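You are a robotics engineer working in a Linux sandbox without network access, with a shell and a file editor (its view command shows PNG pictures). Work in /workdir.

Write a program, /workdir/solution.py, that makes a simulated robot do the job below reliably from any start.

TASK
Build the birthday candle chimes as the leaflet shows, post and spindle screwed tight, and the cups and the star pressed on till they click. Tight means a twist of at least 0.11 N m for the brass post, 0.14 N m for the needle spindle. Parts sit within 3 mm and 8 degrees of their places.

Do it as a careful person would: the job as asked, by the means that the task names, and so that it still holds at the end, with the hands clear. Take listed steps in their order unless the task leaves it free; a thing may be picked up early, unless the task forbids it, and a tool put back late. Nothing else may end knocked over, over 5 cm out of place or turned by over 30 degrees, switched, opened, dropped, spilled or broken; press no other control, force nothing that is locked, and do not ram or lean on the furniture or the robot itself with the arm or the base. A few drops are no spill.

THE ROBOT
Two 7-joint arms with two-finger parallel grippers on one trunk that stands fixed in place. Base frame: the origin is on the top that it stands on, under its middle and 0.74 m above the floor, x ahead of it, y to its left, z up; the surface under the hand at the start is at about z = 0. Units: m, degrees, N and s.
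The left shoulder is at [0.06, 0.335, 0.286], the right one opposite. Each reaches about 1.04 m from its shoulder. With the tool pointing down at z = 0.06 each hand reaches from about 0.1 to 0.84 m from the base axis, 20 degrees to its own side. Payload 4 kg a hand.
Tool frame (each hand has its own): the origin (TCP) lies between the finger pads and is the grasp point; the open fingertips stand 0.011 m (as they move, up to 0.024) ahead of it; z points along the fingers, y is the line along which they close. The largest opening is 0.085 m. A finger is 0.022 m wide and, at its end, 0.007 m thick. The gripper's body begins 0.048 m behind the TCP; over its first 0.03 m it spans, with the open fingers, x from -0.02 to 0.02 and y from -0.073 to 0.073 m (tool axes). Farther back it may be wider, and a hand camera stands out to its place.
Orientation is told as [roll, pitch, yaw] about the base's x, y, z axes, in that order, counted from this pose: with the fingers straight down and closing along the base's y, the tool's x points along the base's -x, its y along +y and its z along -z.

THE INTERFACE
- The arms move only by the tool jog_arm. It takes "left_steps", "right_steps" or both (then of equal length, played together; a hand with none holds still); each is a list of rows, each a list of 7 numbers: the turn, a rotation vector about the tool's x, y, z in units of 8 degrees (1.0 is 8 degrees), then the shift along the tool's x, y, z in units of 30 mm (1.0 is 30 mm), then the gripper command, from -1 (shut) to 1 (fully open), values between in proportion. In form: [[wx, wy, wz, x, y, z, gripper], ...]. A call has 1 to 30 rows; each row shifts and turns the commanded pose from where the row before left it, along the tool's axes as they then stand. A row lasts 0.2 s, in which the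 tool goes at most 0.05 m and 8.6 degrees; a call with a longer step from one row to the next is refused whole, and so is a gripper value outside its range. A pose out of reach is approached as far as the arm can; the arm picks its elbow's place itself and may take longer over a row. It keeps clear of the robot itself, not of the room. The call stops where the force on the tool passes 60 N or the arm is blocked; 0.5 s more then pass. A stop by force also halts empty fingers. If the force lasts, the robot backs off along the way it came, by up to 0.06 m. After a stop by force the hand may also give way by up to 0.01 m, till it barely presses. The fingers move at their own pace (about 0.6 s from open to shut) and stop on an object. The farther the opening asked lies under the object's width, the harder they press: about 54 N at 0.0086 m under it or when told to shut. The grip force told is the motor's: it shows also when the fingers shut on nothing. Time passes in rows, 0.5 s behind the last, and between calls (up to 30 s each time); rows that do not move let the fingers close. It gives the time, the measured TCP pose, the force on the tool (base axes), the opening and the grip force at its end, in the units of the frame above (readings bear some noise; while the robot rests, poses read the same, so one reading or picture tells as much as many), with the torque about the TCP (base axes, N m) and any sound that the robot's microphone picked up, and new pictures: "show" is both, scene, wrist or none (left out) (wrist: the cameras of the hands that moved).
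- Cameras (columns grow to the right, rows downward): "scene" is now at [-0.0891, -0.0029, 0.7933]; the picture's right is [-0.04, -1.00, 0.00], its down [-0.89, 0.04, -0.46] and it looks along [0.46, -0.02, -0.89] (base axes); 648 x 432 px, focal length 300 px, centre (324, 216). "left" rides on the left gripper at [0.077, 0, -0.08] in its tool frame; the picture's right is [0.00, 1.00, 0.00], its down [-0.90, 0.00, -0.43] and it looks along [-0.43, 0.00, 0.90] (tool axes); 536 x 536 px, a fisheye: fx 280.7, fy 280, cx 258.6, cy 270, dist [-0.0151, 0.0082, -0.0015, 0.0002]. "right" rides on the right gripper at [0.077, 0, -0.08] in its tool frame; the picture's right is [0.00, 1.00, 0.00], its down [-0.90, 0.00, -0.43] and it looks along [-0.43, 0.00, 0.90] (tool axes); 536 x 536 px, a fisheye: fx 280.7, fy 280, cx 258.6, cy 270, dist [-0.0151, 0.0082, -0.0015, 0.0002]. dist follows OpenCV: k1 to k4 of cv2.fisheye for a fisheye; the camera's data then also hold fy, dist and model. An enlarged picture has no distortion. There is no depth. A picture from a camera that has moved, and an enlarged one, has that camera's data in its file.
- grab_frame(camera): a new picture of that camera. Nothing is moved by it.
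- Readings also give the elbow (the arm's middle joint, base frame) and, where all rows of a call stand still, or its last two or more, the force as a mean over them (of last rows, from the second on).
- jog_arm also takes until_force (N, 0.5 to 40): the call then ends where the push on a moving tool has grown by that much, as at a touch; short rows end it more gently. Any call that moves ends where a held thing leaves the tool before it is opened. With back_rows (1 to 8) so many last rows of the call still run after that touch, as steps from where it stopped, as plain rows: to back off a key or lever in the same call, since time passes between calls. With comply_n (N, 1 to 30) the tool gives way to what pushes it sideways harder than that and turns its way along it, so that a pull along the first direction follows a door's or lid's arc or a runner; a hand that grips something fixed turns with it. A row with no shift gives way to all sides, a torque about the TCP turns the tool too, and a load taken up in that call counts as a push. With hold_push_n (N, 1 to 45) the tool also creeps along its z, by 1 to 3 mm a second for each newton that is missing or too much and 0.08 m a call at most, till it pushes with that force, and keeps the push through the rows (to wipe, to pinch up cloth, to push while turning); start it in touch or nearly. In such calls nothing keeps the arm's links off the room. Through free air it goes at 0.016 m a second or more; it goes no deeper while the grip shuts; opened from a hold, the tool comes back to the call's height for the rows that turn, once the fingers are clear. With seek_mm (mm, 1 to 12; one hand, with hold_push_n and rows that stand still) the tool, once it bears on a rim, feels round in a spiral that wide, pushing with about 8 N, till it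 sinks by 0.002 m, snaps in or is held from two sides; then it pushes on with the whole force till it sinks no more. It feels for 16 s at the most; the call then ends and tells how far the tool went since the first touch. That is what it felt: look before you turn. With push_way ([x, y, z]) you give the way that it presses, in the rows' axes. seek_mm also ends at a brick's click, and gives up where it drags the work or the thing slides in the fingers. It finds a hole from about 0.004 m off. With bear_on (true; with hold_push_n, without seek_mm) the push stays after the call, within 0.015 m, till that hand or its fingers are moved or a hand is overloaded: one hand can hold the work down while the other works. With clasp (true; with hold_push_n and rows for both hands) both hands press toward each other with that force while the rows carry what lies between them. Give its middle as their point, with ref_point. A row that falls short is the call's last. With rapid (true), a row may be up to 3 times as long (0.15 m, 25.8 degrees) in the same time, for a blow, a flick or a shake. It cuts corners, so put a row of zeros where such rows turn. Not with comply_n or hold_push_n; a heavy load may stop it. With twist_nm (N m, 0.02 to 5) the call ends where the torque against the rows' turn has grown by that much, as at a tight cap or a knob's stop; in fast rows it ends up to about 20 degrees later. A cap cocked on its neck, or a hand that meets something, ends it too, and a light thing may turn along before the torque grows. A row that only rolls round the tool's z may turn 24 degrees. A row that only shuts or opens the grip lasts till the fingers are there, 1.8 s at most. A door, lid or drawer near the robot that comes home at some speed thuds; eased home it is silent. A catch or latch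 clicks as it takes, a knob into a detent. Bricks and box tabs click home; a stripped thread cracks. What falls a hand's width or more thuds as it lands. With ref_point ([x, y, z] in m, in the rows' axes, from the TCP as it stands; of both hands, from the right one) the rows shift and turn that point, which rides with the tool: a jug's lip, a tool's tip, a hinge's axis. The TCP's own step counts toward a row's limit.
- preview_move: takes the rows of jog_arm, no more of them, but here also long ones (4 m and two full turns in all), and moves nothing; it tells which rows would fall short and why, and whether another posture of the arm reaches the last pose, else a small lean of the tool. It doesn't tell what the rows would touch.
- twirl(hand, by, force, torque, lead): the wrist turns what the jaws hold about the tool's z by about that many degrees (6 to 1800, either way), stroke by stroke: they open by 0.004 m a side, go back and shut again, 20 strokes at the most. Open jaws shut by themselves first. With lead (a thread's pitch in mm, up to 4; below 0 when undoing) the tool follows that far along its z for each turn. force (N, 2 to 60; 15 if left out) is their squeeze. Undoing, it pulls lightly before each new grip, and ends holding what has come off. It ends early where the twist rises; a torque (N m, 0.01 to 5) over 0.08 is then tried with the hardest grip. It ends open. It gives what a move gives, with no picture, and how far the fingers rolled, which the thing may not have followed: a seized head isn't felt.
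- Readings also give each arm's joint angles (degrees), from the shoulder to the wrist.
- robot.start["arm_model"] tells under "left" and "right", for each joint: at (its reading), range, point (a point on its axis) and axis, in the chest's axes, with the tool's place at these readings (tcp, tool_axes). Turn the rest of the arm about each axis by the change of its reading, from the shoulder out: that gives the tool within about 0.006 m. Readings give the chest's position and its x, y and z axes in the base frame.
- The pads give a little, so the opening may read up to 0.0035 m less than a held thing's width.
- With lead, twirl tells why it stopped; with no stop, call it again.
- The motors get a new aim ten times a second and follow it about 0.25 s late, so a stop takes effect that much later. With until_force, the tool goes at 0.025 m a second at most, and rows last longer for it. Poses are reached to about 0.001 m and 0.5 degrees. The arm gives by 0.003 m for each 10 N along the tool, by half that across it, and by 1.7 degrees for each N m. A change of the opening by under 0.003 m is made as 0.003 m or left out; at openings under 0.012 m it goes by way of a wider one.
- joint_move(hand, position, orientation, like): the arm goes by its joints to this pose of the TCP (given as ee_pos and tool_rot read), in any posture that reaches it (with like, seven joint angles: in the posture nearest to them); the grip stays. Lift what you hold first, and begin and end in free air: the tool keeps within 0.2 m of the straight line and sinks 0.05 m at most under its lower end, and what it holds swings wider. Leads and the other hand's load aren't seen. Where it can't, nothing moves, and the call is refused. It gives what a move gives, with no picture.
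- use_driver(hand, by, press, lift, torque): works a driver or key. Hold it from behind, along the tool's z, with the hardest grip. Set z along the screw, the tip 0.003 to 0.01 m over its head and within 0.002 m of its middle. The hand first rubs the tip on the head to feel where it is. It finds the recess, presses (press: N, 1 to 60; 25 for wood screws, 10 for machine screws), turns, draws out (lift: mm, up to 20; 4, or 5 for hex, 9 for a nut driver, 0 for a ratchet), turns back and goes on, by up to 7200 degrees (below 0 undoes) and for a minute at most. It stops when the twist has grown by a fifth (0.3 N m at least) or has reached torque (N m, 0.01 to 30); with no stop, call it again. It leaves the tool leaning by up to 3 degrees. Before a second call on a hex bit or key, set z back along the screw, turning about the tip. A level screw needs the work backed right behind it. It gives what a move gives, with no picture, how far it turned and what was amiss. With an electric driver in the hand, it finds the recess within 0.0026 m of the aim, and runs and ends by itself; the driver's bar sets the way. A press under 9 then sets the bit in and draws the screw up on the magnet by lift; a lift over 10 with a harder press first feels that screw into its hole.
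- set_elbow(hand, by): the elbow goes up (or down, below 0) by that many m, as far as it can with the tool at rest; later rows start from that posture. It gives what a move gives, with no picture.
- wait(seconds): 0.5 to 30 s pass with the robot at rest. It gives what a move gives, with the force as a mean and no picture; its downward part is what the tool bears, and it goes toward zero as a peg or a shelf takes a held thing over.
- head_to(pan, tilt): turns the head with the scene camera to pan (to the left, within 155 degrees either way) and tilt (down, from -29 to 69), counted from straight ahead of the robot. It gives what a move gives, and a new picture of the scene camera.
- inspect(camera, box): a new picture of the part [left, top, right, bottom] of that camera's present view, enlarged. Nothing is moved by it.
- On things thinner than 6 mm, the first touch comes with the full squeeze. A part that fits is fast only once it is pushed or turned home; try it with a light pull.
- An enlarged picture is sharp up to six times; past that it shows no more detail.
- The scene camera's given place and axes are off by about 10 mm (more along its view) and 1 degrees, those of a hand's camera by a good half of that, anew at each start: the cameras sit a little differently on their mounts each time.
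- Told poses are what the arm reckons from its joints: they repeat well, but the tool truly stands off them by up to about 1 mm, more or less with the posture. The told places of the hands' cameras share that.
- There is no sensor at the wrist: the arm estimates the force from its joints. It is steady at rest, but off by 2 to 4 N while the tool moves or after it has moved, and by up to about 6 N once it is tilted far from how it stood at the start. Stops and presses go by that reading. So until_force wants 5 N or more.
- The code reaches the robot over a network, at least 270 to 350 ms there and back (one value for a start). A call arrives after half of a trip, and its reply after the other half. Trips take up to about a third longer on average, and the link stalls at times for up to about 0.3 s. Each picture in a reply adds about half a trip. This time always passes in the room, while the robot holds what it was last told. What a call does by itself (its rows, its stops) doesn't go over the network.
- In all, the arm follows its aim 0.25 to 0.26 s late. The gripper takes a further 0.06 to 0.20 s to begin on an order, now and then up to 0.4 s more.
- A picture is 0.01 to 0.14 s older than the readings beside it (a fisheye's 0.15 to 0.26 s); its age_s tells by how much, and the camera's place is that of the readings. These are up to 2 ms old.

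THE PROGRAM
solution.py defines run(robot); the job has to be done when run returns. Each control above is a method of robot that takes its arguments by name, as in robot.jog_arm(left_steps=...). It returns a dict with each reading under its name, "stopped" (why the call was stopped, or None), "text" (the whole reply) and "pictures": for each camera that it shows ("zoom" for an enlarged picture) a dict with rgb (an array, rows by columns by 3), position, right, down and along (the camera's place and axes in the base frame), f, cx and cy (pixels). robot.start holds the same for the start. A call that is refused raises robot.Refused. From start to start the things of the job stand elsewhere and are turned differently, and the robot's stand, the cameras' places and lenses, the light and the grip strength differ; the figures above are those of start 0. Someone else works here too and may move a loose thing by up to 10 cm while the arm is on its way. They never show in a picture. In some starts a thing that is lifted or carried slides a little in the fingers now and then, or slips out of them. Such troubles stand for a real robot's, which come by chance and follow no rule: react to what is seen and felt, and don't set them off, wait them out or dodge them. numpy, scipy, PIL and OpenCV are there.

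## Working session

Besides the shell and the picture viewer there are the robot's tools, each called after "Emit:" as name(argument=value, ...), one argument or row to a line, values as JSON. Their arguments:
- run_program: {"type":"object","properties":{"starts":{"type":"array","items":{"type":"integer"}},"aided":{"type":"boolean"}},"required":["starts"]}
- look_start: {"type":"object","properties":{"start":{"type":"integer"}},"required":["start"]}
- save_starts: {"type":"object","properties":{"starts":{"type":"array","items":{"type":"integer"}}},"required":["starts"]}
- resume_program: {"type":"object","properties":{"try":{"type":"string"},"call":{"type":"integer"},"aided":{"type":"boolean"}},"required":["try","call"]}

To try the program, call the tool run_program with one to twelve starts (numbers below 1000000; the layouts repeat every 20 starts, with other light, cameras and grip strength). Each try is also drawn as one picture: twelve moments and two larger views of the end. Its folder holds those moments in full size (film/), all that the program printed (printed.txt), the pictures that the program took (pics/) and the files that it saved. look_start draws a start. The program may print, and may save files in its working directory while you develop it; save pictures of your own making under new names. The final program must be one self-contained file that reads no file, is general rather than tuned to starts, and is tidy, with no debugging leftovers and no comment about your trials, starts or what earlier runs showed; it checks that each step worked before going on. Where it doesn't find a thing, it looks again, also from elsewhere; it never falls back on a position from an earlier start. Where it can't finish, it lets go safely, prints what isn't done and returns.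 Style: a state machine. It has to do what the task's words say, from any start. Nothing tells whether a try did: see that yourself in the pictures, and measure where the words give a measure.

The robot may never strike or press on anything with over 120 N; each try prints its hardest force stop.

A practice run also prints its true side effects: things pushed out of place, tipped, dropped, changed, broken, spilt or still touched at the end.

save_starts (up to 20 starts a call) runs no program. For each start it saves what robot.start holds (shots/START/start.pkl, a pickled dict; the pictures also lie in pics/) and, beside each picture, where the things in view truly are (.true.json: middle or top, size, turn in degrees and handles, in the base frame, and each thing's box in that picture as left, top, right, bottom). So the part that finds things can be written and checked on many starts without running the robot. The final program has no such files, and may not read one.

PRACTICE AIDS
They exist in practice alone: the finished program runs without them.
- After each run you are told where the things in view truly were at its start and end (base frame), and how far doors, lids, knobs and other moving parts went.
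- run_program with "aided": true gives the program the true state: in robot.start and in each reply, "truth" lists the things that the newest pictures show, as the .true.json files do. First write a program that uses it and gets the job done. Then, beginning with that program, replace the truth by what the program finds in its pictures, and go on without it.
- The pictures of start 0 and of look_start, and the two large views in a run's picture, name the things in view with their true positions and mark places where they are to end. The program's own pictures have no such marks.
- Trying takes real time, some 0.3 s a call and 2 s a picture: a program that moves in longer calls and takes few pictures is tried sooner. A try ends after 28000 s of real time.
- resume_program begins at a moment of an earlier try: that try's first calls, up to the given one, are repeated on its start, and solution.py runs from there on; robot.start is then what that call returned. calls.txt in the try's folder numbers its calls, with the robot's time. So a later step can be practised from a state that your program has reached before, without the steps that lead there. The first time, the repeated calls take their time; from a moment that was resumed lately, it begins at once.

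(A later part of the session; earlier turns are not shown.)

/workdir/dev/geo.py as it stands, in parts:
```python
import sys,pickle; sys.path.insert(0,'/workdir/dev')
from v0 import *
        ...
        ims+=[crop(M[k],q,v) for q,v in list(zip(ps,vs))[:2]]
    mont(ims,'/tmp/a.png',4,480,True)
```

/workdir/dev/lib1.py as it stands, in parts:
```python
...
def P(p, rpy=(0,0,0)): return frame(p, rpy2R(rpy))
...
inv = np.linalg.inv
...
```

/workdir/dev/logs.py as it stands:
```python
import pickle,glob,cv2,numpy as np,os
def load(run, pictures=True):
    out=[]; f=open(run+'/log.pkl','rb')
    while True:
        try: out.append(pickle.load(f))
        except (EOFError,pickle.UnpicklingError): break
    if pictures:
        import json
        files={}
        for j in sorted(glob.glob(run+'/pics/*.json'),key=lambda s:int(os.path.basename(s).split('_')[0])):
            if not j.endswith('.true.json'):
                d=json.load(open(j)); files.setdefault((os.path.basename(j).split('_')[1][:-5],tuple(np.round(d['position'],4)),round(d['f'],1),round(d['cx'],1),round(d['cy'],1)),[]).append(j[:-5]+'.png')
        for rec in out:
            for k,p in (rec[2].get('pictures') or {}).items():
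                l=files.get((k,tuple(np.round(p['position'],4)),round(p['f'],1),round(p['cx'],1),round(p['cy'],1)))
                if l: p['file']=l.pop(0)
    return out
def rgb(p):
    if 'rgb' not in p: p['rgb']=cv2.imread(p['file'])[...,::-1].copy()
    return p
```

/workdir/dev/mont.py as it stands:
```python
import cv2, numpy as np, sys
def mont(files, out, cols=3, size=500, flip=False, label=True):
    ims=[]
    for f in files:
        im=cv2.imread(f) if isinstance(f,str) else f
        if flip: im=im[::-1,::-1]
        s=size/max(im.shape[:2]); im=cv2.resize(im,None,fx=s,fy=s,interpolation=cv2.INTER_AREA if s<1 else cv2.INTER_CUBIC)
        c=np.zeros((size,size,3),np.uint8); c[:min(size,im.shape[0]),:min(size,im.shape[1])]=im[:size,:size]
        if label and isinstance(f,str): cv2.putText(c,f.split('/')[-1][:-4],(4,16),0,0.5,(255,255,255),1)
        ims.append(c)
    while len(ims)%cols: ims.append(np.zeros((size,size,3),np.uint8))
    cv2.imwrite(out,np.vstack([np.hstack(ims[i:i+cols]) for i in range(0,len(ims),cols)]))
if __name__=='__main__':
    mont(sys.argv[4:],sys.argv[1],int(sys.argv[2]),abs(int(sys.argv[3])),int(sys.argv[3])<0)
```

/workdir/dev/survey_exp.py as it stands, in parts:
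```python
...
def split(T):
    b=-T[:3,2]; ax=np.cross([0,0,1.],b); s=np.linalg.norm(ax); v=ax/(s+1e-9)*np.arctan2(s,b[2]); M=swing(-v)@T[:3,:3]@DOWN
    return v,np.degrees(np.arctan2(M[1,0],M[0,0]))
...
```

Emit:
run_program(
  starts=[7,8,9,10,11,12,13,14,15,16,17,18],
  aided=true,
)

```text
start 7: the program ran to its end; ended at 69 s after 46 calls; force stops 0; side effects: none; picture: runs/019_start7/film.png
truly, at the start (base frame, m): blue chime base middle [0.314, -0.05, 0.019], turned -90.0 degrees; red chime candle middle [0.353, 0.308, 0.051], turned -90.0 degrees; red chime candle middle [0.353, 0.248, 0.051], turned -90.0 degrees; red chime candle middle [0.353, 0.188, 0.051], turned -90.0 degrees; red chime candle middle [0.353, 0.128, 0.051], turned -90.0 degrees; steel bell bracket middle [0.295, -0.251, 0.039], turned -90.0 degrees; copper bell middle [0.179, -0.147, 0.01], turned 155.0 degrees; copper bell middle [0.178, -0.344, 0.01], turned 5.0 degrees; brass vane wheel middle [0.405, -0.425, 0.053], turned -76.0 degrees; brass candle cup middle [0.194, -0.016, 0.017], turned -71.0 degrees; brass candle cup middle [0.434, 0.252, 0.017], turned -131.0 degrees; brass candle cup middle [0.431, 0.317, 0.017], turned -42.0 degrees; brass candle cup middle [0.192, 0.298, 0.017], turned -154.0 degrees; brass post middle [0.38, -0.206, 0.061], turned -90.0 degrees; needle spindle middle [0.438, -0.006, 0.008], turned -3.0 degrees; yellow star middle [0.451, -0.273, 0.018], turned -165.0 degrees
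truly, at the end (base frame, m): blue chime base middle [0.314, -0.05, 0.019], turned -90.0 degrees; red chime candle middle [0.353, 0.308, 0.051], turned -90.0 degrees; red chime candle middle [0.353, 0.248, 0.051], turned -90.0 degrees; red chime candle middle [0.353, 0.188, 0.051], turned -90.0 degrees; red chime candle middle [0.353, 0.128, 0.051], turned -90.0 degrees; steel bell bracket middle [0.295, -0.251, 0.039], turned -90.0 degrees; copper bell middle [0.179, -0.147, 0.01], turned 155.0 degrees; copper bell middle [0.178, -0.344, 0.01], turned 5.0 degrees; brass vane wheel middle [0.405, -0.425, 0.053], turned -76.0 degrees; brass candle cup middle [0.194, -0.016, 0.017], turned -71.0 degrees; brass candle cup middle [0.434, 0.252, 0.017], turned -131.0 degrees; brass candle cup middle [0.431, 0.317, 0.017], turned -42.0 degrees; brass candle cup middle [0.192, 0.298, 0.017], turned -154.0 degrees; brass post middle [0.38, -0.206, 0.061], turned -90.0 degrees; needle spindle middle [0.438, -0.006, 0.008], turned -3.0 degrees; yellow star middle [0.451, -0.273, 0.018], turned -165.0 degrees

start 8: the program ran to its end; ended at 66 s after 46 calls; force stops 0; side effects: none; picture: runs/019_start8/film.png
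truly, at the start (base frame, m): blue chime base middle [0.258, 0.05, 0.019], turned 83.0 degrees; red chime candle middle [0.39, 0.424, 0.051], turned -94.0 degrees; red chime candle middle [0.386, 0.365, 0.051], turned -94.0 degrees; red chime candle middle [0.382, 0.305, 0.051], turned -94.0 degrees; red chime candle middle [0.378, 0.245, 0.051], turned -94.0 degrees; steel bell bracket middle [0.275, -0.171, 0.039], turned -87.0 degrees; copper bell middle [0.196, -0.193, 0.01], turned -118.0 degrees; copper bell middle [0.18, -0.093, 0.01], turned -175.0 degrees; brass vane wheel middle [0.37, -0.371, 0.053], turned 8.0 degrees; brass candle cup middle [0.439, 0.307, 0.015], turned -140.0 degrees; brass candle cup middle [0.205, 0.373, 0.017], turned -177.0 degrees; brass candle cup middle [0.178, 0.222, 0.017], turned -2.0 degrees; brass candle cup middle [0.431, 0.071, 0.017], turned -64.0 degrees; brass post middle [0.357, -0.122, 0.061], turned -87.0 degrees; needle spindle middle [0.171, -0.231, 0.008], turned 107.0 degrees; yellow star middle [0.439, -0.006, 0.006], turned -54.0 degrees
truly, at the end (base frame, m): blue chime base middle [0.258, 0.05, 0.019], turned 83.0 degrees; red chime candle middle [0.39, 0.424, 0.051], turned -94.0 degrees; red chime candle middle [0.386, 0.365, 0.051], turned -94.0 degrees; red chime candle middle [0.382, 0.305, 0.051], turned -94.0 degrees; red chime candle middle [0.378, 0.245, 0.051], turned -94.0 degrees; steel bell bracket middle [0.275, -0.171, 0.039], turned -87.0 degrees; copper bell middle [0.196, -0.193, 0.01], turned -118.0 degrees; copper bell middle [0.18, -0.093, 0.01], turned -175.0 degrees; brass vane wheel middle [0.37, -0.371, 0.053], turned 8.0 degrees; brass candle cup middle [0.439, 0.307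, 0.015], turned -140.0 degrees; brass candle cup middle [0.205, 0.373, 0.017], turned -177.0 degrees; brass candle cup middle [0.178, 0.222, 0.017], turned -2.0 degrees; brass candle cup middle [0.431, 0.071, 0.017], turned -64.0 degrees; brass post middle [0.357, -0.122, 0.061], turned -87.0 degrees; needle spindle middle [0.171, -0.231, 0.008], turned 107.0 degrees; yellow star middle [0.439, -0.006, 0.006], turned -54.0 degrees

start 9: the program ran to its end; ended at 69 s after 46 calls; force stops 0; side effects: none; picture: runs/019_start9/film.png
truly, at the start (base frame, m): blue chime base middle [0.194, 0.044, 0.019], turned 171.0 degrees; red chime candle middle [0.377, 0.369, 0.051], turned -92.0 degrees; red chime candle middle [0.374, 0.309, 0.051], turned -92.0 degrees; red chime candle middle [0.372, 0.249, 0.051], turned -92.0 degrees; red chime candle middle [0.37, 0.189, 0.051], turned -92.0 degrees; steel bell bracket middle [0.284, -0.156, 0.039], turned -96.0 degrees; copper bell middle [0.192, -0.159, 0.01], turned -33.0 degrees; copper bell middle [0.209, -0.323, 0.01], turned 40.0 degrees; brass vane wheel middle [0.385, -0.356, 0.053], turned 22.0 degrees; brass candle cup middle [0.173, 0.218, 0.017], turned 164.0 degrees; brass candle cup middle [0.378, 0.058, 0.017], turned -4.0 degrees; brass candle cup middle [0.202, 0.382, 0.017], turned 121.0 degrees; brass candle cup middle [0.37, 0.469, 0.017], turned 171.0 degrees; brass post middle [0.373, -0.12, 0.061], turned -96.0 degrees; needle spindle middle [0.402, -0.195, 0.02], turned -49.0 degrees; yellow star middle [0.411, -0.05, 0.006], turned 6.0 degrees
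truly, at the end (base frame, m): blue chime base middle [0.194, 0.044, 0.019], turned 171.0 degrees; red chime candle middle [0.377, 0.369, 0.051], turned -92.0 degrees; red chime candle middle [0.374, 0.309, 0.051], turned -92.0 degrees; red chime candle middle [0.372, 0.249, 0.051], turned -92.0 degrees; red chime candle middle [0.37, 0.189, 0.051], turned -92.0 degrees; steel bell bracket middle [0.284, -0.156, 0.039], turned -96.0 degrees; copper bell middle [0.192, -0.159, 0.01], turned -33.0 degrees; copper bell middle [0.209, -0.323, 0.01], turned 40.0 degrees; brass vane wheel middle [0.385, -0.356, 0.053], turned 22.0 degrees; brass candle cup middle [0.173, 0.218, 0.017], turned 164.0 degrees; brass candle cup middle [0.378, 0.058, 0.017], turned -4.0 degrees; brass candle cup middle [0.202, 0.382, 0.017], turned 121.0 degrees; brass candle cup middle [0.37, 0.469, 0.017], turned 171.0 degrees; brass post middle [0.373, -0.12, 0.061], turned -96.0 degrees; needle spindle middle [0.402, -0.195, 0.02], turned -49.0 degrees; yellow star middle [0.411, -0.05, 0.006], turned 6.0 degrees

start 10: the program ran to its end; ended at 65 s after 46 calls; force stops 0; side effects: none; picture: runs/019_start10/film.png
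truly, at the start (base frame, m): blue chime base middle [0.239, -0.099, 0.019], turned -94.0 degrees; red chime candle middle [0.306, 0.244, 0.051], turned -94.0 degrees; red chime candle middle [0.302, 0.185, 0.051], turned -94.0 degrees; red chime candle middle [0.298, 0.125, 0.051], turned -94.0 degrees; red chime candle middle [0.295, 0.065, 0.051], turned -94.0 degrees; steel bell bracket middle [0.186, -0.293, 0.039], turned -91.0 degrees; copper bell middle [0.37, -0.207, 0.01], turned -170.0 degrees; copper bell middle [0.428, -0.374, 0.01], turned 180.0 degrees; brass vane wheel middle [0.327, -0.478, 0.053], turned -13.0 degrees; brass candle cup middle [0.381, 0.063, 0.017], turned 151.0 degrees; brass candle cup middle [0.117, 0.095, 0.017], turned -23.0 degrees; brass candle cup middle [0.398, -0.116, 0.017], turned 44.0 degrees; brass candle cup middle [0.212, 0.338, 0.017], turned -138.0 degrees; brass post middle [0.272, -0.25, 0.061], turned -91.0 degrees; needle spindle middle [0.283, -0.323, 0.02], turned -6.0 degrees; yellow star middle [0.199, -0.532, 0.006], turned -127.0 degrees
truly, at the end (base frame, m): blue chime base middle [0.239, -0.099, 0.019], turned -94.0 degrees; red chime candle middle [0.306, 0.244, 0.051], turned -94.0 degrees; red chime candle middle [0.302, 0.185, 0.051], turned -94.0 degrees; red chime candle middle [0.298, 0.125, 0.051], turned -94.0 degrees; red chime candle middle [0.295, 0.065, 0.051], turned -94.0 degrees; steel bell bracket middle [0.186, -0.293, 0.039], turned -91.0 degrees; copper bell middle [0.37, -0.207, 0.01], turned -170.0 degrees; copper bell middle [0.428, -0.374, 0.01], turned 180.0 degrees; brass vane wheel middle [0.327, -0.478, 0.053], turned -13.0 degrees; brass candle cup middle [0.381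, 0.063, 0.017], turned 151.0 degrees; brass candle cup middle [0.117, 0.095, 0.017], turned -23.0 degrees; brass candle cup middle [0.398, -0.116, 0.017], turned 44.0 degrees; brass candle cup middle [0.212, 0.338, 0.017], turned -138.0 degrees; brass post middle [0.272, -0.25, 0.061], turned -91.0 degrees; needle spindle middle [0.283, -0.323, 0.02], turned -6.0 degrees; yellow star middle [0.199, -0.532, 0.006], turned -127.0 degrees

start 11: the program ran to its end; ended at 68 s after 46 calls; force stops 0; side effects: none; picture: runs/019_start11/film.png
truly, at the start (base frame, m): blue chime base middle [0.286, -0.03, 0.019], turned -177.0 degrees; red chime candle middle [0.359, 0.29, 0.051], turned -90.0 degrees; red chime candle middle [0.359, 0.23, 0.051], turned -90.0 degrees; red chime candle middle [0.359, 0.17, 0.051], turned -90.0 degrees; red chime candle middle [0.359, 0.11, 0.051], turned -90.0 degrees; steel bell bracket middle [0.269, -0.274, 0.039], turned -86.0 degrees; copper bell middle [0.189, -0.315, 0.01], turned -25.0 degrees; copper bell middle [0.166, -0.398, 0.01], turned 127.0 degrees; brass vane wheel middle [0.457, -0.375, 0.053], turned 154.0 degrees; brass candle cup middle [0.443, 0.293, 0.017], turned 43.0 degrees; brass candle cup middle [0.186, 0.199, 0.017], turned 162.0 degrees; brass candle cup middle [0.207, 0.124, 0.017], turned 14.0 degrees; brass candle cup middle [0.256, 0.34, 0.015], turned 133.0 degrees; brass post middle [0.35, -0.223, 0.061], turned -86.0 degrees; needle spindle middle [0.175, -0.237, 0.008], turned -4.0 degrees; yellow star middle [0.473, 0.024, 0.006], turned 117.0 degrees
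truly, at the end (base frame, m): blue chime base middle [0.286, -0.03, 0.019], turned -177.0 degrees; red chime candle middle [0.359, 0.29, 0.051], turned -90.0 degrees; red chime candle middle [0.359, 0.23, 0.051], turned -90.0 degrees; red chime candle middle [0.359, 0.17, 0.051], turned -90.0 degrees; red chime candle middle [0.359, 0.11, 0.051], turned -90.0 degrees; steel bell bracket middle [0.269, -0.274, 0.039], turned -86.0 degrees; copper bell middle [0.189, -0.315, 0.01], turned -25.0 degrees; copper bell middle [0.166, -0.398, 0.01], turned 127.0 degrees; brass vane wheel middle [0.457, -0.375, 0.053], turned 154.0 degrees; brass candle cup middle [0.443, 0.293, 0.017], turned 43.0 degrees; brass candle cup middle [0.186, 0.199, 0.017], turned 162.0 degrees; brass candle cup middle [0.207, 0.124, 0.017], turned 14.0 degrees; brass candle cup middle [0.256, 0.34, 0.015], turned 133.0 degrees; brass post middle [0.35, -0.223, 0.061], turned -86.0 degrees; needle spindle middle [0.175, -0.237, 0.008], turned -4.0 degrees; yellow star middle [0.473, 0.024, 0.006], turned 117.0 degrees

start 12: the program ran to its end; ended at 69 s after 46 calls; force stops 0; side effects: none; picture: runs/019_start12/film.png
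truly, at the start (base frame, m): blue chime base middle [0.335, -0.044, 0.019], turned -89.0 degrees; red chime candle middle [0.407, 0.291, 0.051], turned -89.0 degrees; red chime candle middle [0.408, 0.232, 0.051], turned -89.0 degrees; red chime candle middle [0.41, 0.172, 0.051], turned -89.0 degrees; red chime candle middle [0.411, 0.112, 0.051], turned -89.0 degrees; steel bell bracket middle [0.268, -0.263, 0.039], turned -88.0 degrees; copper bell middle [0.185, -0.279, 0.01], turned 159.0 degrees; copper bell middle [0.455, -0.177, 0.017], turned -148.0 degrees; brass vane wheel middle [0.454, -0.418, 0.053], turned -73.0 degrees; brass candle cup middle [0.224, 0.372, 0.017], turned -164.0 degrees; brass candle cup middle [0.188, 0.063, 0.017], turned -73.0 degrees; brass candle cup middle [0.173, 0.173, 0.017], turned 180.0 degrees; brass candle cup middle [0.215, 0.244, 0.017], turned -53.0 degrees; brass post middle [0.351, -0.215, 0.061], turned -88.0 degrees; needle spindle middle [0.191, -0.095, 0.008], turned 168.0 degrees; yellow star middle [0.187, -0.434, 0.006], turned -141.0 degrees
truly, at the end (base frame, m): blue chime base middle [0.335, -0.044, 0.019], turned -89.0 degrees; red chime candle middle [0.407, 0.291, 0.051], turned -89.0 degrees; red chime candle middle [0.408, 0.232, 0.051], turned -89.0 degrees; red chime candle middle [0.41, 0.172, 0.051], turned -89.0 degrees; red chime candle middle [0.411, 0.112, 0.051], turned -89.0 degrees; steel bell bracket middle [0.268, -0.263, 0.039], turned -88.0 degrees; copper bell middle [0.185, -0.279, 0.01], turned 159.0 degrees; copper bell middle [0.455, -0.177, 0.017], turned -148.0 degrees; brass vane wheel middle [0.454, -0.418, 0.053], turned -73.0 degrees; brass candle cup middle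 [0.224, 0.372, 0.017], turned -164.0 degrees; brass candle cup middle [0.188, 0.063, 0.017], turned -73.0 degrees; brass candle cup middle [0.173, 0.173, 0.017], turned 180.0 degrees; brass candle cup middle [0.215, 0.244, 0.017], turned -53.0 degrees; brass post middle [0.351, -0.215, 0.061], turned -88.0 degrees; needle spindle middle [0.191, -0.095, 0.008], turned 168.0 degrees; yellow star middle [0.187, -0.434, 0.006], turned -141.0 degrees

start 13: the program ran to its end; ended at 69 s after 46 calls; force stops 0; side effects: none; picture: runs/019_start13/film.png
truly, at the start (base frame, m): blue chime base middle [0.266, 0.048, 0.019], turned -11.0 degrees; red chime candle middle [0.359, 0.39, 0.051], turned -90.0 degrees; red chime candle middle [0.359, 0.33, 0.051], turned -90.0 degrees; red chime candle middle [0.359, 0.27, 0.051], turned -90.0 degrees; red chime candle middle [0.359, 0.21, 0.051], turned -90.0 degrees; steel bell bracket middle [0.245, -0.174, 0.039], turned -91.0 degrees; copper bell middle [0.163, -0.306, 0.01], turned -146.0 degrees; copper bell middle [0.449, -0.176, 0.017], turned -34.0 degrees; brass vane wheel middle [0.382, -0.337, 0.053], turned 59.0 degrees; brass candle cup middle [0.221, 0.255, 0.017], turned 179.0 degrees; brass candle cup middle [0.421, 0.24, 0.017], turned 154.0 degrees; brass candle cup middle [0.421, 0.176, 0.017], turned 87.0 degrees; brass candle cup middle [0.229, 0.388, 0.015], turned 129.0 degrees; brass post middle [0.331, -0.13, 0.061], turned -91.0 degrees; needle spindle middle [0.465, -0.076, 0.008], turned 27.0 degrees; yellow star middle [0.288, -0.224, 0.018], turned 5.0 degrees
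truly, at the end (base frame, m): blue chime base middle [0.266, 0.048, 0.019], turned -11.0 degrees; red chime candle middle [0.359, 0.39, 0.051], turned -90.0 degrees; red chime candle middle [0.359, 0.33, 0.051], turned -90.0 degrees; red chime candle middle [0.359, 0.27, 0.051], turned -90.0 degrees; red chime candle middle [0.359, 0.21, 0.051], turned -90.0 degrees; steel bell bracket middle [0.245, -0.174, 0.039], turned -91.0 degrees; copper bell middle [0.163, -0.306, 0.01], turned -146.0 degrees; copper bell middle [0.449, -0.176, 0.017], turned -34.0 degrees; brass vane wheel middle [0.382, -0.337, 0.053], turned 59.0 degrees; brass candle cup middle [0.221, 0.255, 0.017], turned 179.0 degrees; brass candle cup middle [0.421, 0.24, 0.017], turned 154.0 degrees; brass candle cup middle [0.421, 0.176, 0.017], turned 87.0 degrees; brass candle cup middle [0.229, 0.388, 0.015], turned 129.0 degrees; brass post middle [0.331, -0.13, 0.061], turned -91.0 degrees; needle spindle middle [0.465, -0.076, 0.008], turned 27.0 degrees; yellow star middle [0.288, -0.224, 0.018], turned 5.0 degrees

start 14: the program ran to its end; ended at 66 s after 46 calls; force stops 0; side effects: none; picture: runs/019_start14/film.png
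truly, at the start (base frame, m): blue chime base middle [0.341, 0.04, 0.019], turned -87.0 degrees; red chime candle middle [0.359, 0.39, 0.051], turned -90.0 degrees; red chime candle middle [0.359, 0.33, 0.051], turned -90.0 degrees; red chime candle middle [0.359, 0.27, 0.051], turned -90.0 degrees; red chime candle middle [0.359, 0.21, 0.051], turned -90.0 degrees; steel bell bracket middle [0.29, -0.158, 0.039], turned -91.0 degrees; copper bell middle [0.239, -0.336, 0.017], turned -81.0 degrees; copper bell middle [0.161, -0.214, 0.01], turned -102.0 degrees; brass vane wheel middle [0.402, -0.281, 0.065], turned -91.0 degrees; brass candle cup middle [0.19, 0.115, 0.017], turned -146.0 degrees; brass candle cup middle [0.209, 0.196, 0.017], turned -112.0 degrees; brass candle cup middle [0.454, 0.29, 0.017], turned 78.0 degrees; brass candle cup middle [0.318, 0.487, 0.017], turned 35.0 degrees; brass post middle [0.376, -0.115, 0.061], turned -91.0 degrees; needle spindle middle [0.273, -0.238, 0.021], turned -177.0 degrees; yellow star middle [0.503, -0.266, 0.006], turned 71.0 degrees
truly, at the end (base frame, m): blue chime base middle [0.341, 0.04, 0.019], turned -87.0 degrees; red chime candle middle [0.359, 0.39, 0.051], turned -90.0 degrees; red chime candle middle [0.359, 0.33, 0.051], turned -90.0 degrees; red chime candle middle [0.359, 0.27, 0.051], turned -90.0 degrees; red chime candle middle [0.359, 0.21, 0.051], turned -90.0 degrees; steel bell bracket middle [0.29, -0.158, 0.039], turned -91.0 degrees; copper bell middle [0.239, -0.336, 0.017], turned -81.0 degrees; copper bell middle [0.161, -0.214, 0.01], turned -102.0 degrees; brass vane wheel middle [0.402, -0.281, 0.065], turned -91.0 degrees; brass candle cup middle [0.19, 0.115, 0.017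], turned -146.0 degrees; brass candle cup middle [0.209, 0.196, 0.017], turned -112.0 degrees; brass candle cup middle [0.454, 0.29, 0.017], turned 78.0 degrees; brass candle cup middle [0.318, 0.487, 0.017], turned 35.0 degrees; brass post middle [0.376, -0.115, 0.061], turned -91.0 degrees; needle spindle middle [0.273, -0.238, 0.021], turned -177.0 degrees; yellow star middle [0.503, -0.266, 0.006], turned 71.0 degrees

start 15: the program ran to its end; ended at 67 s after 46 calls; force stops 0; side effects: none; picture: runs/019_start15/film.png
truly, at the start (base frame, m): blue chime base middle [0.253, 0.027, 0.019], turned -92.0 degrees; red chime candle middle [0.359, 0.39, 0.051], turned -90.0 degrees; red chime candle middle [0.359, 0.33, 0.051], turned -90.0 degrees; red chime candle middle [0.359, 0.27, 0.051], turned -90.0 degrees; red chime candle middle [0.359, 0.21, 0.051], turned -90.0 degrees; steel bell bracket middle [0.287, -0.18, 0.039], turned -95.0 degrees; copper bell middle [0.188, -0.224, 0.01], turned -72.0 degrees; copper bell middle [0.339, -0.243, 0.022], turned -28.0 degrees; brass vane wheel middle [0.401, -0.372, 0.053], turned -46.0 degrees; brass candle cup middle [0.392, 0.15, 0.017], turned 42.0 degrees; brass candle cup middle [0.342, 0.473, 0.017], turned 117.0 degrees; brass candle cup middle [0.218, 0.308, 0.017], turned -164.0 degrees; brass candle cup middle [0.251, 0.467, 0.017], turned -160.0 degrees; brass post middle [0.376, -0.142, 0.061], turned -95.0 degrees; needle spindle middle [0.444, 0.038, 0.008], turned 64.0 degrees; yellow star middle [0.268, -0.399, 0.011], turned 17.0 degrees
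truly, at the end (base frame, m): blue chime base middle [0.253, 0.027, 0.019], turned -92.0 degrees; red chime candle middle [0.359, 0.39, 0.051], turned -90.0 degrees; red chime candle middle [0.359, 0.33, 0.051], turned -90.0 degrees; red chime candle middle [0.359, 0.27, 0.051], turned -90.0 degrees; red chime candle middle [0.359, 0.21, 0.051], turned -90.0 degrees; steel bell bracket middle [0.287, -0.18, 0.039], turned -95.0 degrees; copper bell middle [0.188, -0.224, 0.01], turned -72.0 degrees; copper bell middle [0.339, -0.243, 0.022], turned -28.0 degrees; brass vane wheel middle [0.401, -0.372, 0.053], turned -46.0 degrees; brass candle cup middle [0.392, 0.15, 0.017], turned 42.0 degrees; brass candle cup middle [0.342, 0.473, 0.017], turned 117.0 degrees; brass candle cup middle [0.218, 0.308, 0.017], turned -164.0 degrees; brass candle cup middle [0.251, 0.467, 0.017], turned -160.0 degrees; brass post middle [0.376, -0.142, 0.061], turned -95.0 degrees; needle spindle middle [0.444, 0.038, 0.008], turned 64.0 degrees; yellow star middle [0.268, -0.399, 0.011], turned 17.0 degrees

start 16: the program ran to its end; ended at 69 s after 46 calls; force stops 0; side effects: none; picture: runs/019_start16/film.png
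truly, at the start (base frame, m): blue chime base middle [0.27, 0.038, 0.019], turned 84.0 degrees; red chime candle middle [0.359, 0.39, 0.051], turned -90.0 degrees; red chime candle middle [0.359, 0.33, 0.051], turned -90.0 degrees; red chime candle middle [0.359, 0.27, 0.051], turned -90.0 degrees; red chime candle middle [0.359, 0.21, 0.051], turned -90.0 degrees; steel bell bracket middle [0.259, -0.15, 0.039], turned -90.0 degrees; copper bell middle [0.435, -0.089, 0.022], turned -64.0 degrees; copper bell middle [0.331, -0.382, 0.01], turned 155.0 degrees; brass vane wheel middle [0.374, -0.27, 0.065], turned -90.0 degrees; brass candle cup middle [0.409, 0.438, 0.017], turned 135.0 degrees; brass candle cup middle [0.429, 0.343, 0.017], turned -71.0 degrees; brass candle cup middle [0.45, 0.008, 0.017], turned 131.0 degrees; brass candle cup middle [0.196, 0.367, 0.017], turned -46.0 degrees; brass post middle [0.344, -0.105, 0.061], turned -90.0 degrees; needle spindle middle [0.181, -0.284, 0.008], turned -70.0 degrees; yellow star middle [0.208, -0.34, 0.009], turned 52.0 degrees
truly, at the end (base frame, m): blue chime base middle [0.27, 0.038, 0.019], turned 84.0 degrees; red chime candle middle [0.359, 0.39, 0.051], turned -90.0 degrees; red chime candle middle [0.359, 0.33, 0.051], turned -90.0 degrees; red chime candle middle [0.359, 0.27, 0.051], turned -90.0 degrees; red chime candle middle [0.359, 0.21, 0.051], turned -90.0 degrees; steel bell bracket middle [0.259, -0.15, 0.039], turned -90.0 degrees; copper bell middle [0.435, -0.089, 0.022], turned -64.0 degrees; copper bell middle [0.331, -0.382, 0.01], turned 155.0 degrees; brass vane wheel middle [0.374, -0.27, 0.065], turned -90.0 degrees; brass candle cup middle [0.409, 0.438, 0.017],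 turned 135.0 degrees; brass candle cup middle [0.429, 0.343, 0.017], turned -71.0 degrees; brass candle cup middle [0.45, 0.008, 0.017], turned 131.0 degrees; brass candle cup middle [0.196, 0.367, 0.017], turned -46.0 degrees; brass post middle [0.344, -0.105, 0.061], turned -90.0 degrees; needle spindle middle [0.181, -0.284, 0.008], turned -70.0 degrees; yellow star middle [0.208, -0.34, 0.009], turned 52.0 degrees

start 17: the program ran to its end; ended at 74 s after 47 calls; force stops 0; side effects: none; picture: runs/019_start17/film.png
truly, at the start (base frame, m): blue chime base middle [0.282, -0.17, 0.019], turned -84.0 degrees; red chime candle middle [0.203, 0.179, 0.051], turned -68.0 degrees; red chime candle middle [0.226, 0.123, 0.051], turned -68.0 degrees; red chime candle middle [0.249, 0.068, 0.051], turned -68.0 degrees; red chime candle middle [0.272, 0.012, 0.051], turned -68.0 degrees; steel bell bracket middle [0.256, -0.368, 0.039], turned -89.0 degrees; copper bell middle [0.173, -0.405, 0.01], turned 150.0 degrees; copper bell middle [0.273, -0.609, 0.01], turned 32.0 degrees; brass vane wheel middle [0.392, -0.546, 0.053], turned 172.0 degrees; brass candle cup middle [0.424, 0.156, 0.017], turned -98.0 degrees; brass candle cup middle [0.337, 0.283, 0.017], turned -89.0 degrees; brass candle cup middle [0.435, 0.084, 0.017], turned 120.0 degrees; brass candle cup middle [0.455, -0.039, 0.017], turned -144.0 degrees; brass post middle [0.34, -0.322, 0.061], turned -89.0 degrees; needle spindle middle [0.447, -0.283, 0.015], turned 26.0 degrees; yellow star middle [0.209, -0.327, 0.01], turned 175.0 degrees
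truly, at the end (base frame, m): blue chime base middle [0.282, -0.17, 0.019], turned -84.0 degrees; red chime candle middle [0.203, 0.179, 0.051], turned -68.0 degrees; red chime candle middle [0.226, 0.123, 0.051], turned -68.0 degrees; red chime candle middle [0.249, 0.068, 0.051], turned -68.0 degrees; red chime candle middle [0.272, 0.012, 0.051], turned -68.0 degrees; steel bell bracket middle [0.256, -0.368, 0.039], turned -89.0 degrees; copper bell middle [0.173, -0.405, 0.01], turned 150.0 degrees; copper bell middle [0.273, -0.609, 0.01], turned 32.0 degrees; brass vane wheel middle [0.392, -0.546, 0.053], turned 172.0 degrees; brass candle cup middle [0.424, 0.156, 0.017], turned -98.0 degrees; brass candle cup middle [0.337, 0.283, 0.017], turned -89.0 degrees; brass candle cup middle [0.435, 0.084, 0.017], turned 120.0 degrees; brass candle cup middle [0.455, -0.039, 0.017], turned -144.0 degrees; brass post middle [0.34, -0.322, 0.061], turned -89.0 degrees; needle spindle middle [0.447, -0.283, 0.015], turned 26.0 degrees; yellow star middle [0.209, -0.327, 0.01], turned 175.0 degrees
  no: right hand would fall short: row 7 (row 7: joint 1 at its end (1 is at the shoulder); short by 0.03 m and 13.0 degrees; another posture of the arm reaches the last pose)
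  no: right hand would fall short: row 4, 5, 6, 7 (row 4: joint 6, 7 at its end (1 is at the shoulder); short by 0.007 m and 3.0 degrees; another posture of the arm reaches the last pose)

start 18: the program ran to its end; ended at 65 s after 46 calls; force stops 0; side effects: none; picture: runs/019_start18/film.png
truly, at the start (base frame, m): blue chime base middle [0.383, 0.159, 0.019], turned 170.0 degrees; red chime candle middle [0.359, 0.49, 0.051], turned -90.0 degrees; red chime candle middle [0.359, 0.43, 0.051], turned -90.0 degrees; red chime candle middle [0.359, 0.37, 0.051], turned -90.0 degrees; red chime candle middle [0.359, 0.31, 0.051], turned -90.0 degrees; steel bell bracket middle [0.17, -0.088, 0.039], turned -79.0 degrees; copper bell middle [0.284, -0.154, 0.022], turned 154.0 degrees; copper bell middle [0.125, -0.12, 0.016], turned -162.0 degrees; brass vane wheel middle [0.243, -0.323, 0.053], turned -99.0 degrees; brass candle cup middle [0.164, 0.227, 0.017], turned -169.0 degrees; brass candle cup middle [0.439, 0.496, 0.017], turned -106.0 degrees; brass candle cup middle [0.202, 0.435, 0.017], turned 82.0 degrees; brass candle cup middle [0.227, 0.553, 0.017], turned -155.0 degrees; brass post middle [0.244, -0.027, 0.061], turned -79.0 degrees; needle spindle middle [0.165, 0.094, 0.008], turned -123.0 degrees; yellow star middle [0.142, -0.218, 0.012], turned -62.0 degrees
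truly, at the end (base frame, m): blue chime base middle [0.383, 0.159, 0.019], turned 170.0 degrees; red chime candle middle [0.359, 0.49, 0.051], turned -90.0 degrees; red chime candle middle [0.359, 0.43, 0.051], turned -90.0 degrees; red chime candle middle [0.359, 0.37, 0.051], turned -90.0 degrees; red chime candle middle [0.359, 0.31, 0.051], turned -90.0 degrees; steel bell bracket middle [0.17, -0.088, 0.039], turned -79.0 degrees; copper bell middle [0.284, -0.154, 0.022], turned 154.0 degrees; copper bell middle [0.125, -0.12, 0.016], turned -162.0 degrees; brass vane wheel middle [0.243, -0.323, 0.053], turned -99.0 degrees; brass candle cup middle [0.164, 0.227, 0.017], turned -169.0 degrees; brass candle cup middle [0.439, 0.496, 0.017], turned -106.0 degrees; brass candle cup middle [0.202, 0.435, 0.017], turned 82.0 degrees; brass candle cup middle [0.227, 0.553, 0.017], turned -155.0 degrees; brass post middle [0.244, -0.027, 0.061], turned -79.0 degrees; needle spindle middle [0.165, 0.094, 0.008], turned -123.0 degrees; yellow star middle [0.142, -0.218, 0.012], turned -62.0 degrees
```

```bash
cd /workdir; python3 - <<'E'
import sys,glob; sys.path.insert(0,'dev')
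from logs import *
for r in sorted(glob.glob('runs/019*')):
    L=load(r,False); print(r,round(L[0][3]%10000),round(L[-1][3]-L[0][3]),end=' | ')
E
```

```text
runs/019_start10 3106 181 | runs/019_start11 3107 189 | runs/019_start12 3045 195 | runs/019_start13 3077 191 | runs/019_start14 3074 188 | runs/019_start15 3046 194 | runs/019_start16 3109 190 | runs/019_start17 3070 204 | runs/019_start18 3045 188 | runs/019_start7 3075 191 | runs/019_start8 3047 190 | runs/019_start9 3109 190 | 
```

```bash
cd /workdir/dev/src; cat > a_head.py <<'E'
"""Builds the birthday candle chimes.

The hand cameras find each part by matching its outline. A planner picks a grasp that is clear of
the surroundings both where the part lies and where it goes. A state machine works through the
leaflet's steps and checks each of them before it goes on.

Poses are 4 x 4 matrices in the base frame, in metres. Shapes are written in millimetres, with z
up from the part's foot.
"""
import itertools
from collections import namedtuple
from dataclasses import dataclass

import cv2
import numpy as np
from numpy.linalg import inv, norm
from scipy.optimize import least_squares
from scipy.spatial.transform import Rotation

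MM = 0.001
X, Y, Z = np.eye(3)
HERE = np.eye(4)


# Poses

def rot(axes, degrees):
    return Rotation.from_euler(axes, degrees, degrees=True).as_matrix()


def frame(place=(0, 0, 0), turn=HERE[:3, :3]):
    pose = np.eye(4)
    pose[:3, :3], pose[:3, 3] = turn, place
    return pose


def turned(axes, degrees):
    return frame(turn=rot(axes, degrees))


def apply(pose, points):
    return np.asarray(points) @ pose[:3, :3].T + pose[:3, 3]


def unit(vectors):
    return vectors / (norm(vectors, axis=-1, keepdims=True) + 1e-12)


def raised(pose, height):
    return frame(height * Z) @ pose


def nudge(pose, twist):
    """The pose shifted and turned about its own origin, along the axes it is given in."""
    return frame(pose[:3, 3] + twist[:3], Rotation.from_rotvec(twist[3:]).as_matrix() @ pose[:3, :3])


def between(a, b):
    """The twist that nudges pose a into pose b."""
    return np.r_[b[:3, 3] - a[:3, 3], Rotation.from_matrix(b[:3, :3] @ a[:3, :3].T).as_rotvec()]


def wrap(degrees, period=360):
    return (degrees + period / 2) % period - period / 2


def heading(vector):
    return np.degrees(np.arctan2(vector[1], vector[0]))


def angle(a, b):
    return np.degrees(np.arctan2(norm(np.cross(a, b)), np.dot(a, b)))


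def swing(a, b):
    """The least turn, as a rotation vector, that takes direction a to direction b."""
    return unit(np.cross(a, b)) * np.radians(angle(a, b))


def aligned(pose, axis):
    """The pose, tipped so that its z lies along the axis."""
    return nudge(pose, np.r_[0, 0, 0, swing(pose[:3, 2], axis)])


def ring(radius, degrees):
    turn = np.radians(degrees)
    return np.c_[radius * np.cos(turn), radius * np.sin(turn)]
E
cat > b_shapes.py <<'E'


# Shapes

def along_lines(starts, ends, gap):
    """Points about a gap apart on the lines, and the direction of the line at each."""
    counts = np.ceil(norm(ends - starts, axis=1) / gap).astype(int)
    line = np.repeat(np.arange(len(counts)), counts)
    share = (np.arange(len(line)) - (np.cumsum(counts) - counts)[line] + 0.5) / counts[line]
    spans = (ends - starts)[line]
    return starts[line] + share[:, None] * spans, unit(spans)


def on_circles(radii, heights, gap):
    """Points about a gap apart on circles about z, their outward directions and their circles."""
    counts = np.where(radii > 0, np.clip(2 * np.pi * radii / gap, 8, 240), 0).astype(int)
    circle = np.repeat(np.arange(len(counts)), counts)
    turn = 2 * np.pi * (np.arange(len(circle)) - (np.cumsum(counts) - counts)[circle]) / counts[circle]
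    outward = np.c_[np.cos(turn), np.sin(turn), 0 * turn]
    return outward * radii[circle, None] + heights[circle, None] * Z, outward, circle


def through_box(points, eye, low, high):
    """Where the sight lines from the points to the eye enter and leave a box, and their directions."""
    ways = unit(eye - points) + 1e-12
    a, b = (low - points) / ways, (high - points) / ways
    near = np.maximum(np.minimum(a, b).max(-1), 0.4 * MM)
    far = np.minimum(np.maximum(a, b).min(-1), norm(eye - points, axis=-1))
    return near, far, ways


class Solid:
    """A body made from a flat outline. It lies between the corners low and high of its own frame."""
    CELL = 0.2 * MM

    def __init__(self, outline, pose, low, high):
        self.pose, self.back, self.low, self.high = pose, inv(pose), low, high
        self.corner = outline.min(0) - 4 * self.CELL
        cells = (outline - self.corner) / self.CELL
        mask = np.zeros((cells.max(0)[::-1] + 5).astype(int), np.uint8)
        cv2.fillPoly(mask, [np.round(cells * 16).astype(np.int32)], 1, shift=4)
        self.mask = cv2.erode(mask, np.ones((3, 3), np.uint8)) > 0

    def in_outline(self, a, b):
        column = np.clip((a - self.corner[0]) / self.CELL + 0.5, 0, self.mask.shape[1] - 1)
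        row = np.clip((b - self.corner[1]) / self.CELL + 0.5, 0, self.mask.shape[0] - 1)
        return self.mask[row.astype(int), column.astype(int)]

    def hides(self, points, eye):
        points = apply(self.back, points)
        near, far, ways = through_box(points, apply(self.back, eye), self.low, self.high)
        hit = far > near
        if hit.any():
            near, depth = near[hit, None], (far - near)[hit, None]
            steps = near + depth * np.linspace(0.01, 0.99, int(np.clip(depth.max() / MM, 3, 40)))
            hit[hit] = self.inside(points[hit, None] + steps[..., None] * ways[hit, None]).any(1)
        return hit


class Lathe(Solid):
    """A turned body. Its profile of (radius, height) runs out along the foot, up, and in again."""

    def __init__(self, profile, pose=HERE):
        self.profile = np.array(profile) * MM
        (_, bottom), (radius, top) = self.profile.min(0), self.profile.max(0)
        outline = np.vstack([self.profile, self.profile[::-1] * [-1, 1]])
        super().__init__(outline, pose, np.array([-radius, -radius, bottom]), np.array([radius, radius, top]))
        self.normals = unit(np.diff(self.profile, axis=0))[:, ::-1] * [1, -1]
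        self.sharp = (self.normals[1:] * self.normals[:-1]).sum(1) < np.cos(np.radians(33))

    def inside(self, points):
        return self.in_outline(np.hypot(points[..., 0], points[..., 1]), points[..., 2])

    def edges(self, eye, gap):
        points, outward, circle = on_circles(*self.profile[1:-1].T, gap)
        sight = np.c_[((eye - points) * outward).sum(1), eye[2] - points[:, 2]]
        before, after = ((sight * self.normals[circle + k]).sum(1) > 0 for k in (0, 1))
        shown = np.where(self.sharp[circle], before | after, before != after)
        level = (self.profile[:-1] * self.normals).sum(1) - self.normals[:, 1] * eye[2]
        cosine = level / (self.normals[:, 0] * np.hypot(eye[0], eye[1]) + 1e-12)
        sides = np.tile(np.flatnonzero(np.abs(cosine) < 1), 2)
        turn = heading(eye) + np.degrees(np.arccos(cosine[sides])) * np.repeat([-1, 1], len(sides) // 2)
        ends = (np.c_[ring(self.profile[k, 0], turn), self.profile[k, 1]] for k in (sides, sides + 1))
        flanks, ways = along_lines(*ends, gap)
        return np.vstack([points[shown], flanks]), np.vstack([np.cross(Z, outward[shown]), ways])

    def surface(self, gap):
        section = np.vstack([self.profile, along_lines(self.profile[:-1], self.profile[1:], gap)[0]])
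        return on_circles(*section.T, gap)[0]


class Prism(Solid):
    """A plate with an outline of (x, y) between two heights."""

    def __init__(self, outline, bottom, top, pose=HERE):
        outline = np.array(outline) * MM
        super().__init__(outline, pose, np.r_[outline.min(0), bottom * MM], np.r_[outline.max(0), top * MM])
        lower, upper = (np.c_[outline, np.full(len(outline), z * MM)] for z in (bottom, top))
        lines = [(upper, np.roll(upper, 1, 0))]
        if top - bottom > 1:
            lines += [(lower, np.roll(lower, 1, 0)), (lower, upper)]
        self.starts, self.ends = map(np.vstack, zip(*lines))

    def inside(self, points):
        return self.in_outline(points[..., 0], points[..., 1]) & (
            np.abs(2 * points[..., 2] - self.low[2] - self.high[2]) < self.high[2] - self.low[2] - self.CELL)

    def edges(self, eye, gap):
        return along_lines(self.starts, self.ends, gap)

    def surface(self, gap):
        x, y = np.mgrid[self.low[0] + gap / 2:self.high[0]:gap, self.low[1] + gap / 2:self.high[1]:gap]
        x, y = x[self.in_outline(x, y)], y[self.in_outline(x, y)]
        faces = [np.c_[x, y, np.full(len(x), z)] for z in (self.low[2], self.high[2])]
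        return np.vstack([self.starts, self.edges(None, gap)[0], *faces])


class Shape:
    """Solids that belong together."""

    def __init__(self, *solids):
        self.solids = solids
        self.points = np.vstack([apply(solid.pose, solid.surface(4 * MM)) for solid in solids])
        self.middle = (self.points.min(0) + self.points.max(0)) / 2
        self.radius = norm(self.points - self.middle, axis=1).max()

    def hides(self, points, eye):
        hidden = np.zeros(len(points), bool)
        for solid in self.solids:
            hidden[~hidden] = solid.hides(points[~hidden], eye)
        return hidden

    def edges(self, eye, gap):
        """Points on the outlines and creases that the eye sees, and the edge's direction at each."""
        found = []
        for solid in self.solids:
            points, ways = solid.edges(apply(solid.back, eye), gap)
            found.append((apply(solid.pose, points), ways @ solid.pose[:3, :3].T))
        points, ways = map(np.vstack, zip(*found))
        seen = ~self.hides(points, eye)
        return points[seen], ways[seen]


def oblong(length, width):
    return np.array([(-1, -1), (1, -1), (1, 1), (-1, 1)]) * (length / 2, width / 2)


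def at(x, y, z=0):
    return frame(np.array([x, y, z]) * MM)
E
cat > d_vision.py <<'E'


# Seeing

class View:
    """A pinhole picture and the pose of its camera: x right, y down, z along the view."""

    def __init__(self, rgb, pose, focal, centre):
        self.rgb, self.focal, self.centre = rgb, focal, np.array(centre)
        self.pose, self.back, self.eye = pose, inv(pose), pose[:3, 3]
        self.size = np.array(rgb.shape[1::-1])
        self.gradients = {}
        self.hiders = []

    def project(self, points):
        local = apply(self.back, points)
        return local[..., :2] / np.maximum(local[..., 2:], MM) * self.focal + self.centre

    def on_level(self, pixels, height):
        """The points at that height which the pixels show."""
        rays = np.c_[(pixels - self.centre) / self.focal, np.ones(len(pixels))] @ self.pose[:3, :3].T
        return self.eye + rays * (height - self.eye[2]) / rays[:, 2:]

    def frames(self, points):
        pixels = self.project(points)
        return ((pixels > 3) & (pixels < self.size - 4)).all(-1)

    def sees(self, points):
        seen = self.frames(points)
        for shape, pose in self.hiders:
            back = inv(pose)
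            seen[seen] = ~shape.hides(apply(back, points[seen]), apply(back, self.eye))
        return seen

    def gradient(self, blur):
        if blur not in self.gradients:
            lab = cv2.GaussianBlur(cv2.cvtColor(self.rgb.astype(np.float32) / 255, cv2.COLOR_RGB2Lab), (0, 0), blur)
            across, down = (cv2.Scharr(lab, -1, k, 1 - k, scale=blur / 32) for k in (1, 0))
            pairs = (across, across), (across, down), (down, down)
            self.gradients[blur] = np.dstack([np.einsum("ijk,ijk->ij", a, b) for a, b in pairs])
        return self.gradients[blur]

    def colours(self, points):
        columns, rows = np.clip(self.project(points) + 0.5, 0, self.size - 1).astype(int).T
        return self.rgb[rows, columns]


def edge_strength(tensor, nx, ny):
    """How much more the colour changes along the normal than across it."""
    xx, xy, yy = tensor[..., 0], tensor[..., 1], tensor[..., 2]
    along = np.maximum(xx * (nx * nx) + xy * (2 * nx * ny) + yy * (ny * ny), 0)
    return np.maximum(np.sqrt(along) - np.sqrt(np.maximum(xx + yy - along, 0)), 0)


def from_above(views, low, high, pixel):
    """Pictures from one eye, joined into the straight-down view of the table between two corners."""
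    eye = views[0].eye
    size = np.ceil((np.array(high) - low)[::-1] / pixel).astype(int)
    pose = frame(eye, np.c_[-Y, -X, -Z])
    joined = View(np.zeros((*size[::-1], 3), np.uint8), pose, eye[2] / pixel, (high - eye[:2])[::-1] / pixel)
    corners = np.array([(0, 0), (1, 0), (1, 1), (0, 1)], np.float32) * size.astype(np.float32)
    for view in sorted(views, key=lambda v: v.focal):
        warp = cv2.getPerspectiveTransform(view.project(joined.on_level(corners, 0)).astype(np.float32), corners)
        shrink = view.focal / joined.focal
        source = cv2.GaussianBlur(view.rgb, (0, 0), 0.35 * shrink) if shrink > 1.3 else view.rgb
        covered = cv2.warpPerspective(np.full(view.size[::-1], 255, np.uint8), warp, size) == 255
        joined.rgb[covered] = cv2.warpPerspective(source, warp, size)[covered]
    return joined
E
cd /workdir; cat > dev/data.py <<'E'
import sys,glob,json,pickle; sys.path.insert(0,'/workdir/dev')
from logs import load,rgb
from mont import mont
def build(*names):
    src=''.join(open(f).read() for f in sorted(glob.glob('/workdir/dev/src/*.py')) if not names or f.split('/')[-1][0] in names)
    return src
exec(compile(build(),'src','exec'))
np.set_printoptions(suppress=True,linewidth=170,precision=3)
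def told(p): return frame(p['position'],Rotation.from_matrix(np.c_[p['right'],p['down'],p['along']]).as_matrix())
def mk(p,fix=HERE): 
    rgb(p); return View(p['rgb'],told(p)@fix,p['f'],(p['cx']-.5,p['cy']-.5))
RUNS={int(r.split('start')[-1]):r for r in glob.glob('/workdir/runs/01[89]_*')}
def zooms(s): return [r[2]['pictures']['zoom'] for r in load(RUNS[s]) if r[0]=='inspect']
def truths(s):
    th={}
    for c in ['scene','left','right']:
        for t in json.load(open(f'/workdir/shots/{s%20}/pics/000_{c}.true.json'))['things']: th[(t['name'],tuple(t['centre']))]=t
    return list(th.values())
def overheads(s,fix=(HERE,HERE),pixel=0.00075):
    z=zooms(s); return [from_above([mk(p,fix[k>0]) for p in z[4*k:4*k+4]],np.array([0.06,y-0.27]),np.array([0.62,y+0.27]),pixel) for k,y in enumerate((0.42,0,-0.43))]
def overlay(shape,pose,view,img=None,scale=1,col=(0,255,0),gap=None):
    im=cv2.resize(view.rgb[...,::-1],None,fx=scale,fy=scale,interpolation=cv2.INTER_CUBIC) if img is None else img
    p,_=shape.edges(apply(inv(pose),view.eye),gap or 4*norm(pose[:3,3]-view.eye)/view.focal/scale); P=apply(pose,p); P=P[view.sees(P)]
    for u,v in (view.project(P)+.5)*scale-.5: cv2.circle(im,(int(u*16),int(v*16)),10,col,-1,cv2.LINE_AA,4)
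    return im
E
python3 - <<'E'
exec(open('/workdir/dev/data.py').read())
rows=[]
for s in [3,4,7,8,12,13,14,15,17,18]:
    V=overheads(s,pixel=0.0015); rows.append(np.hstack([V[0].rgb[:,:320],V[1].rgb[:,40:323],V[2].rgb[:,37:]])[...,::-1].copy()); cv2.putText(rows[-1],str(s),(5,20),0,.7,(255,255,255),2)
cv2.imwrite('/tmp/a.png',np.vstack([np.hstack(rows[i:i+2]) for i in range(0,10,2)]))
E
```

```text
(no output)
```

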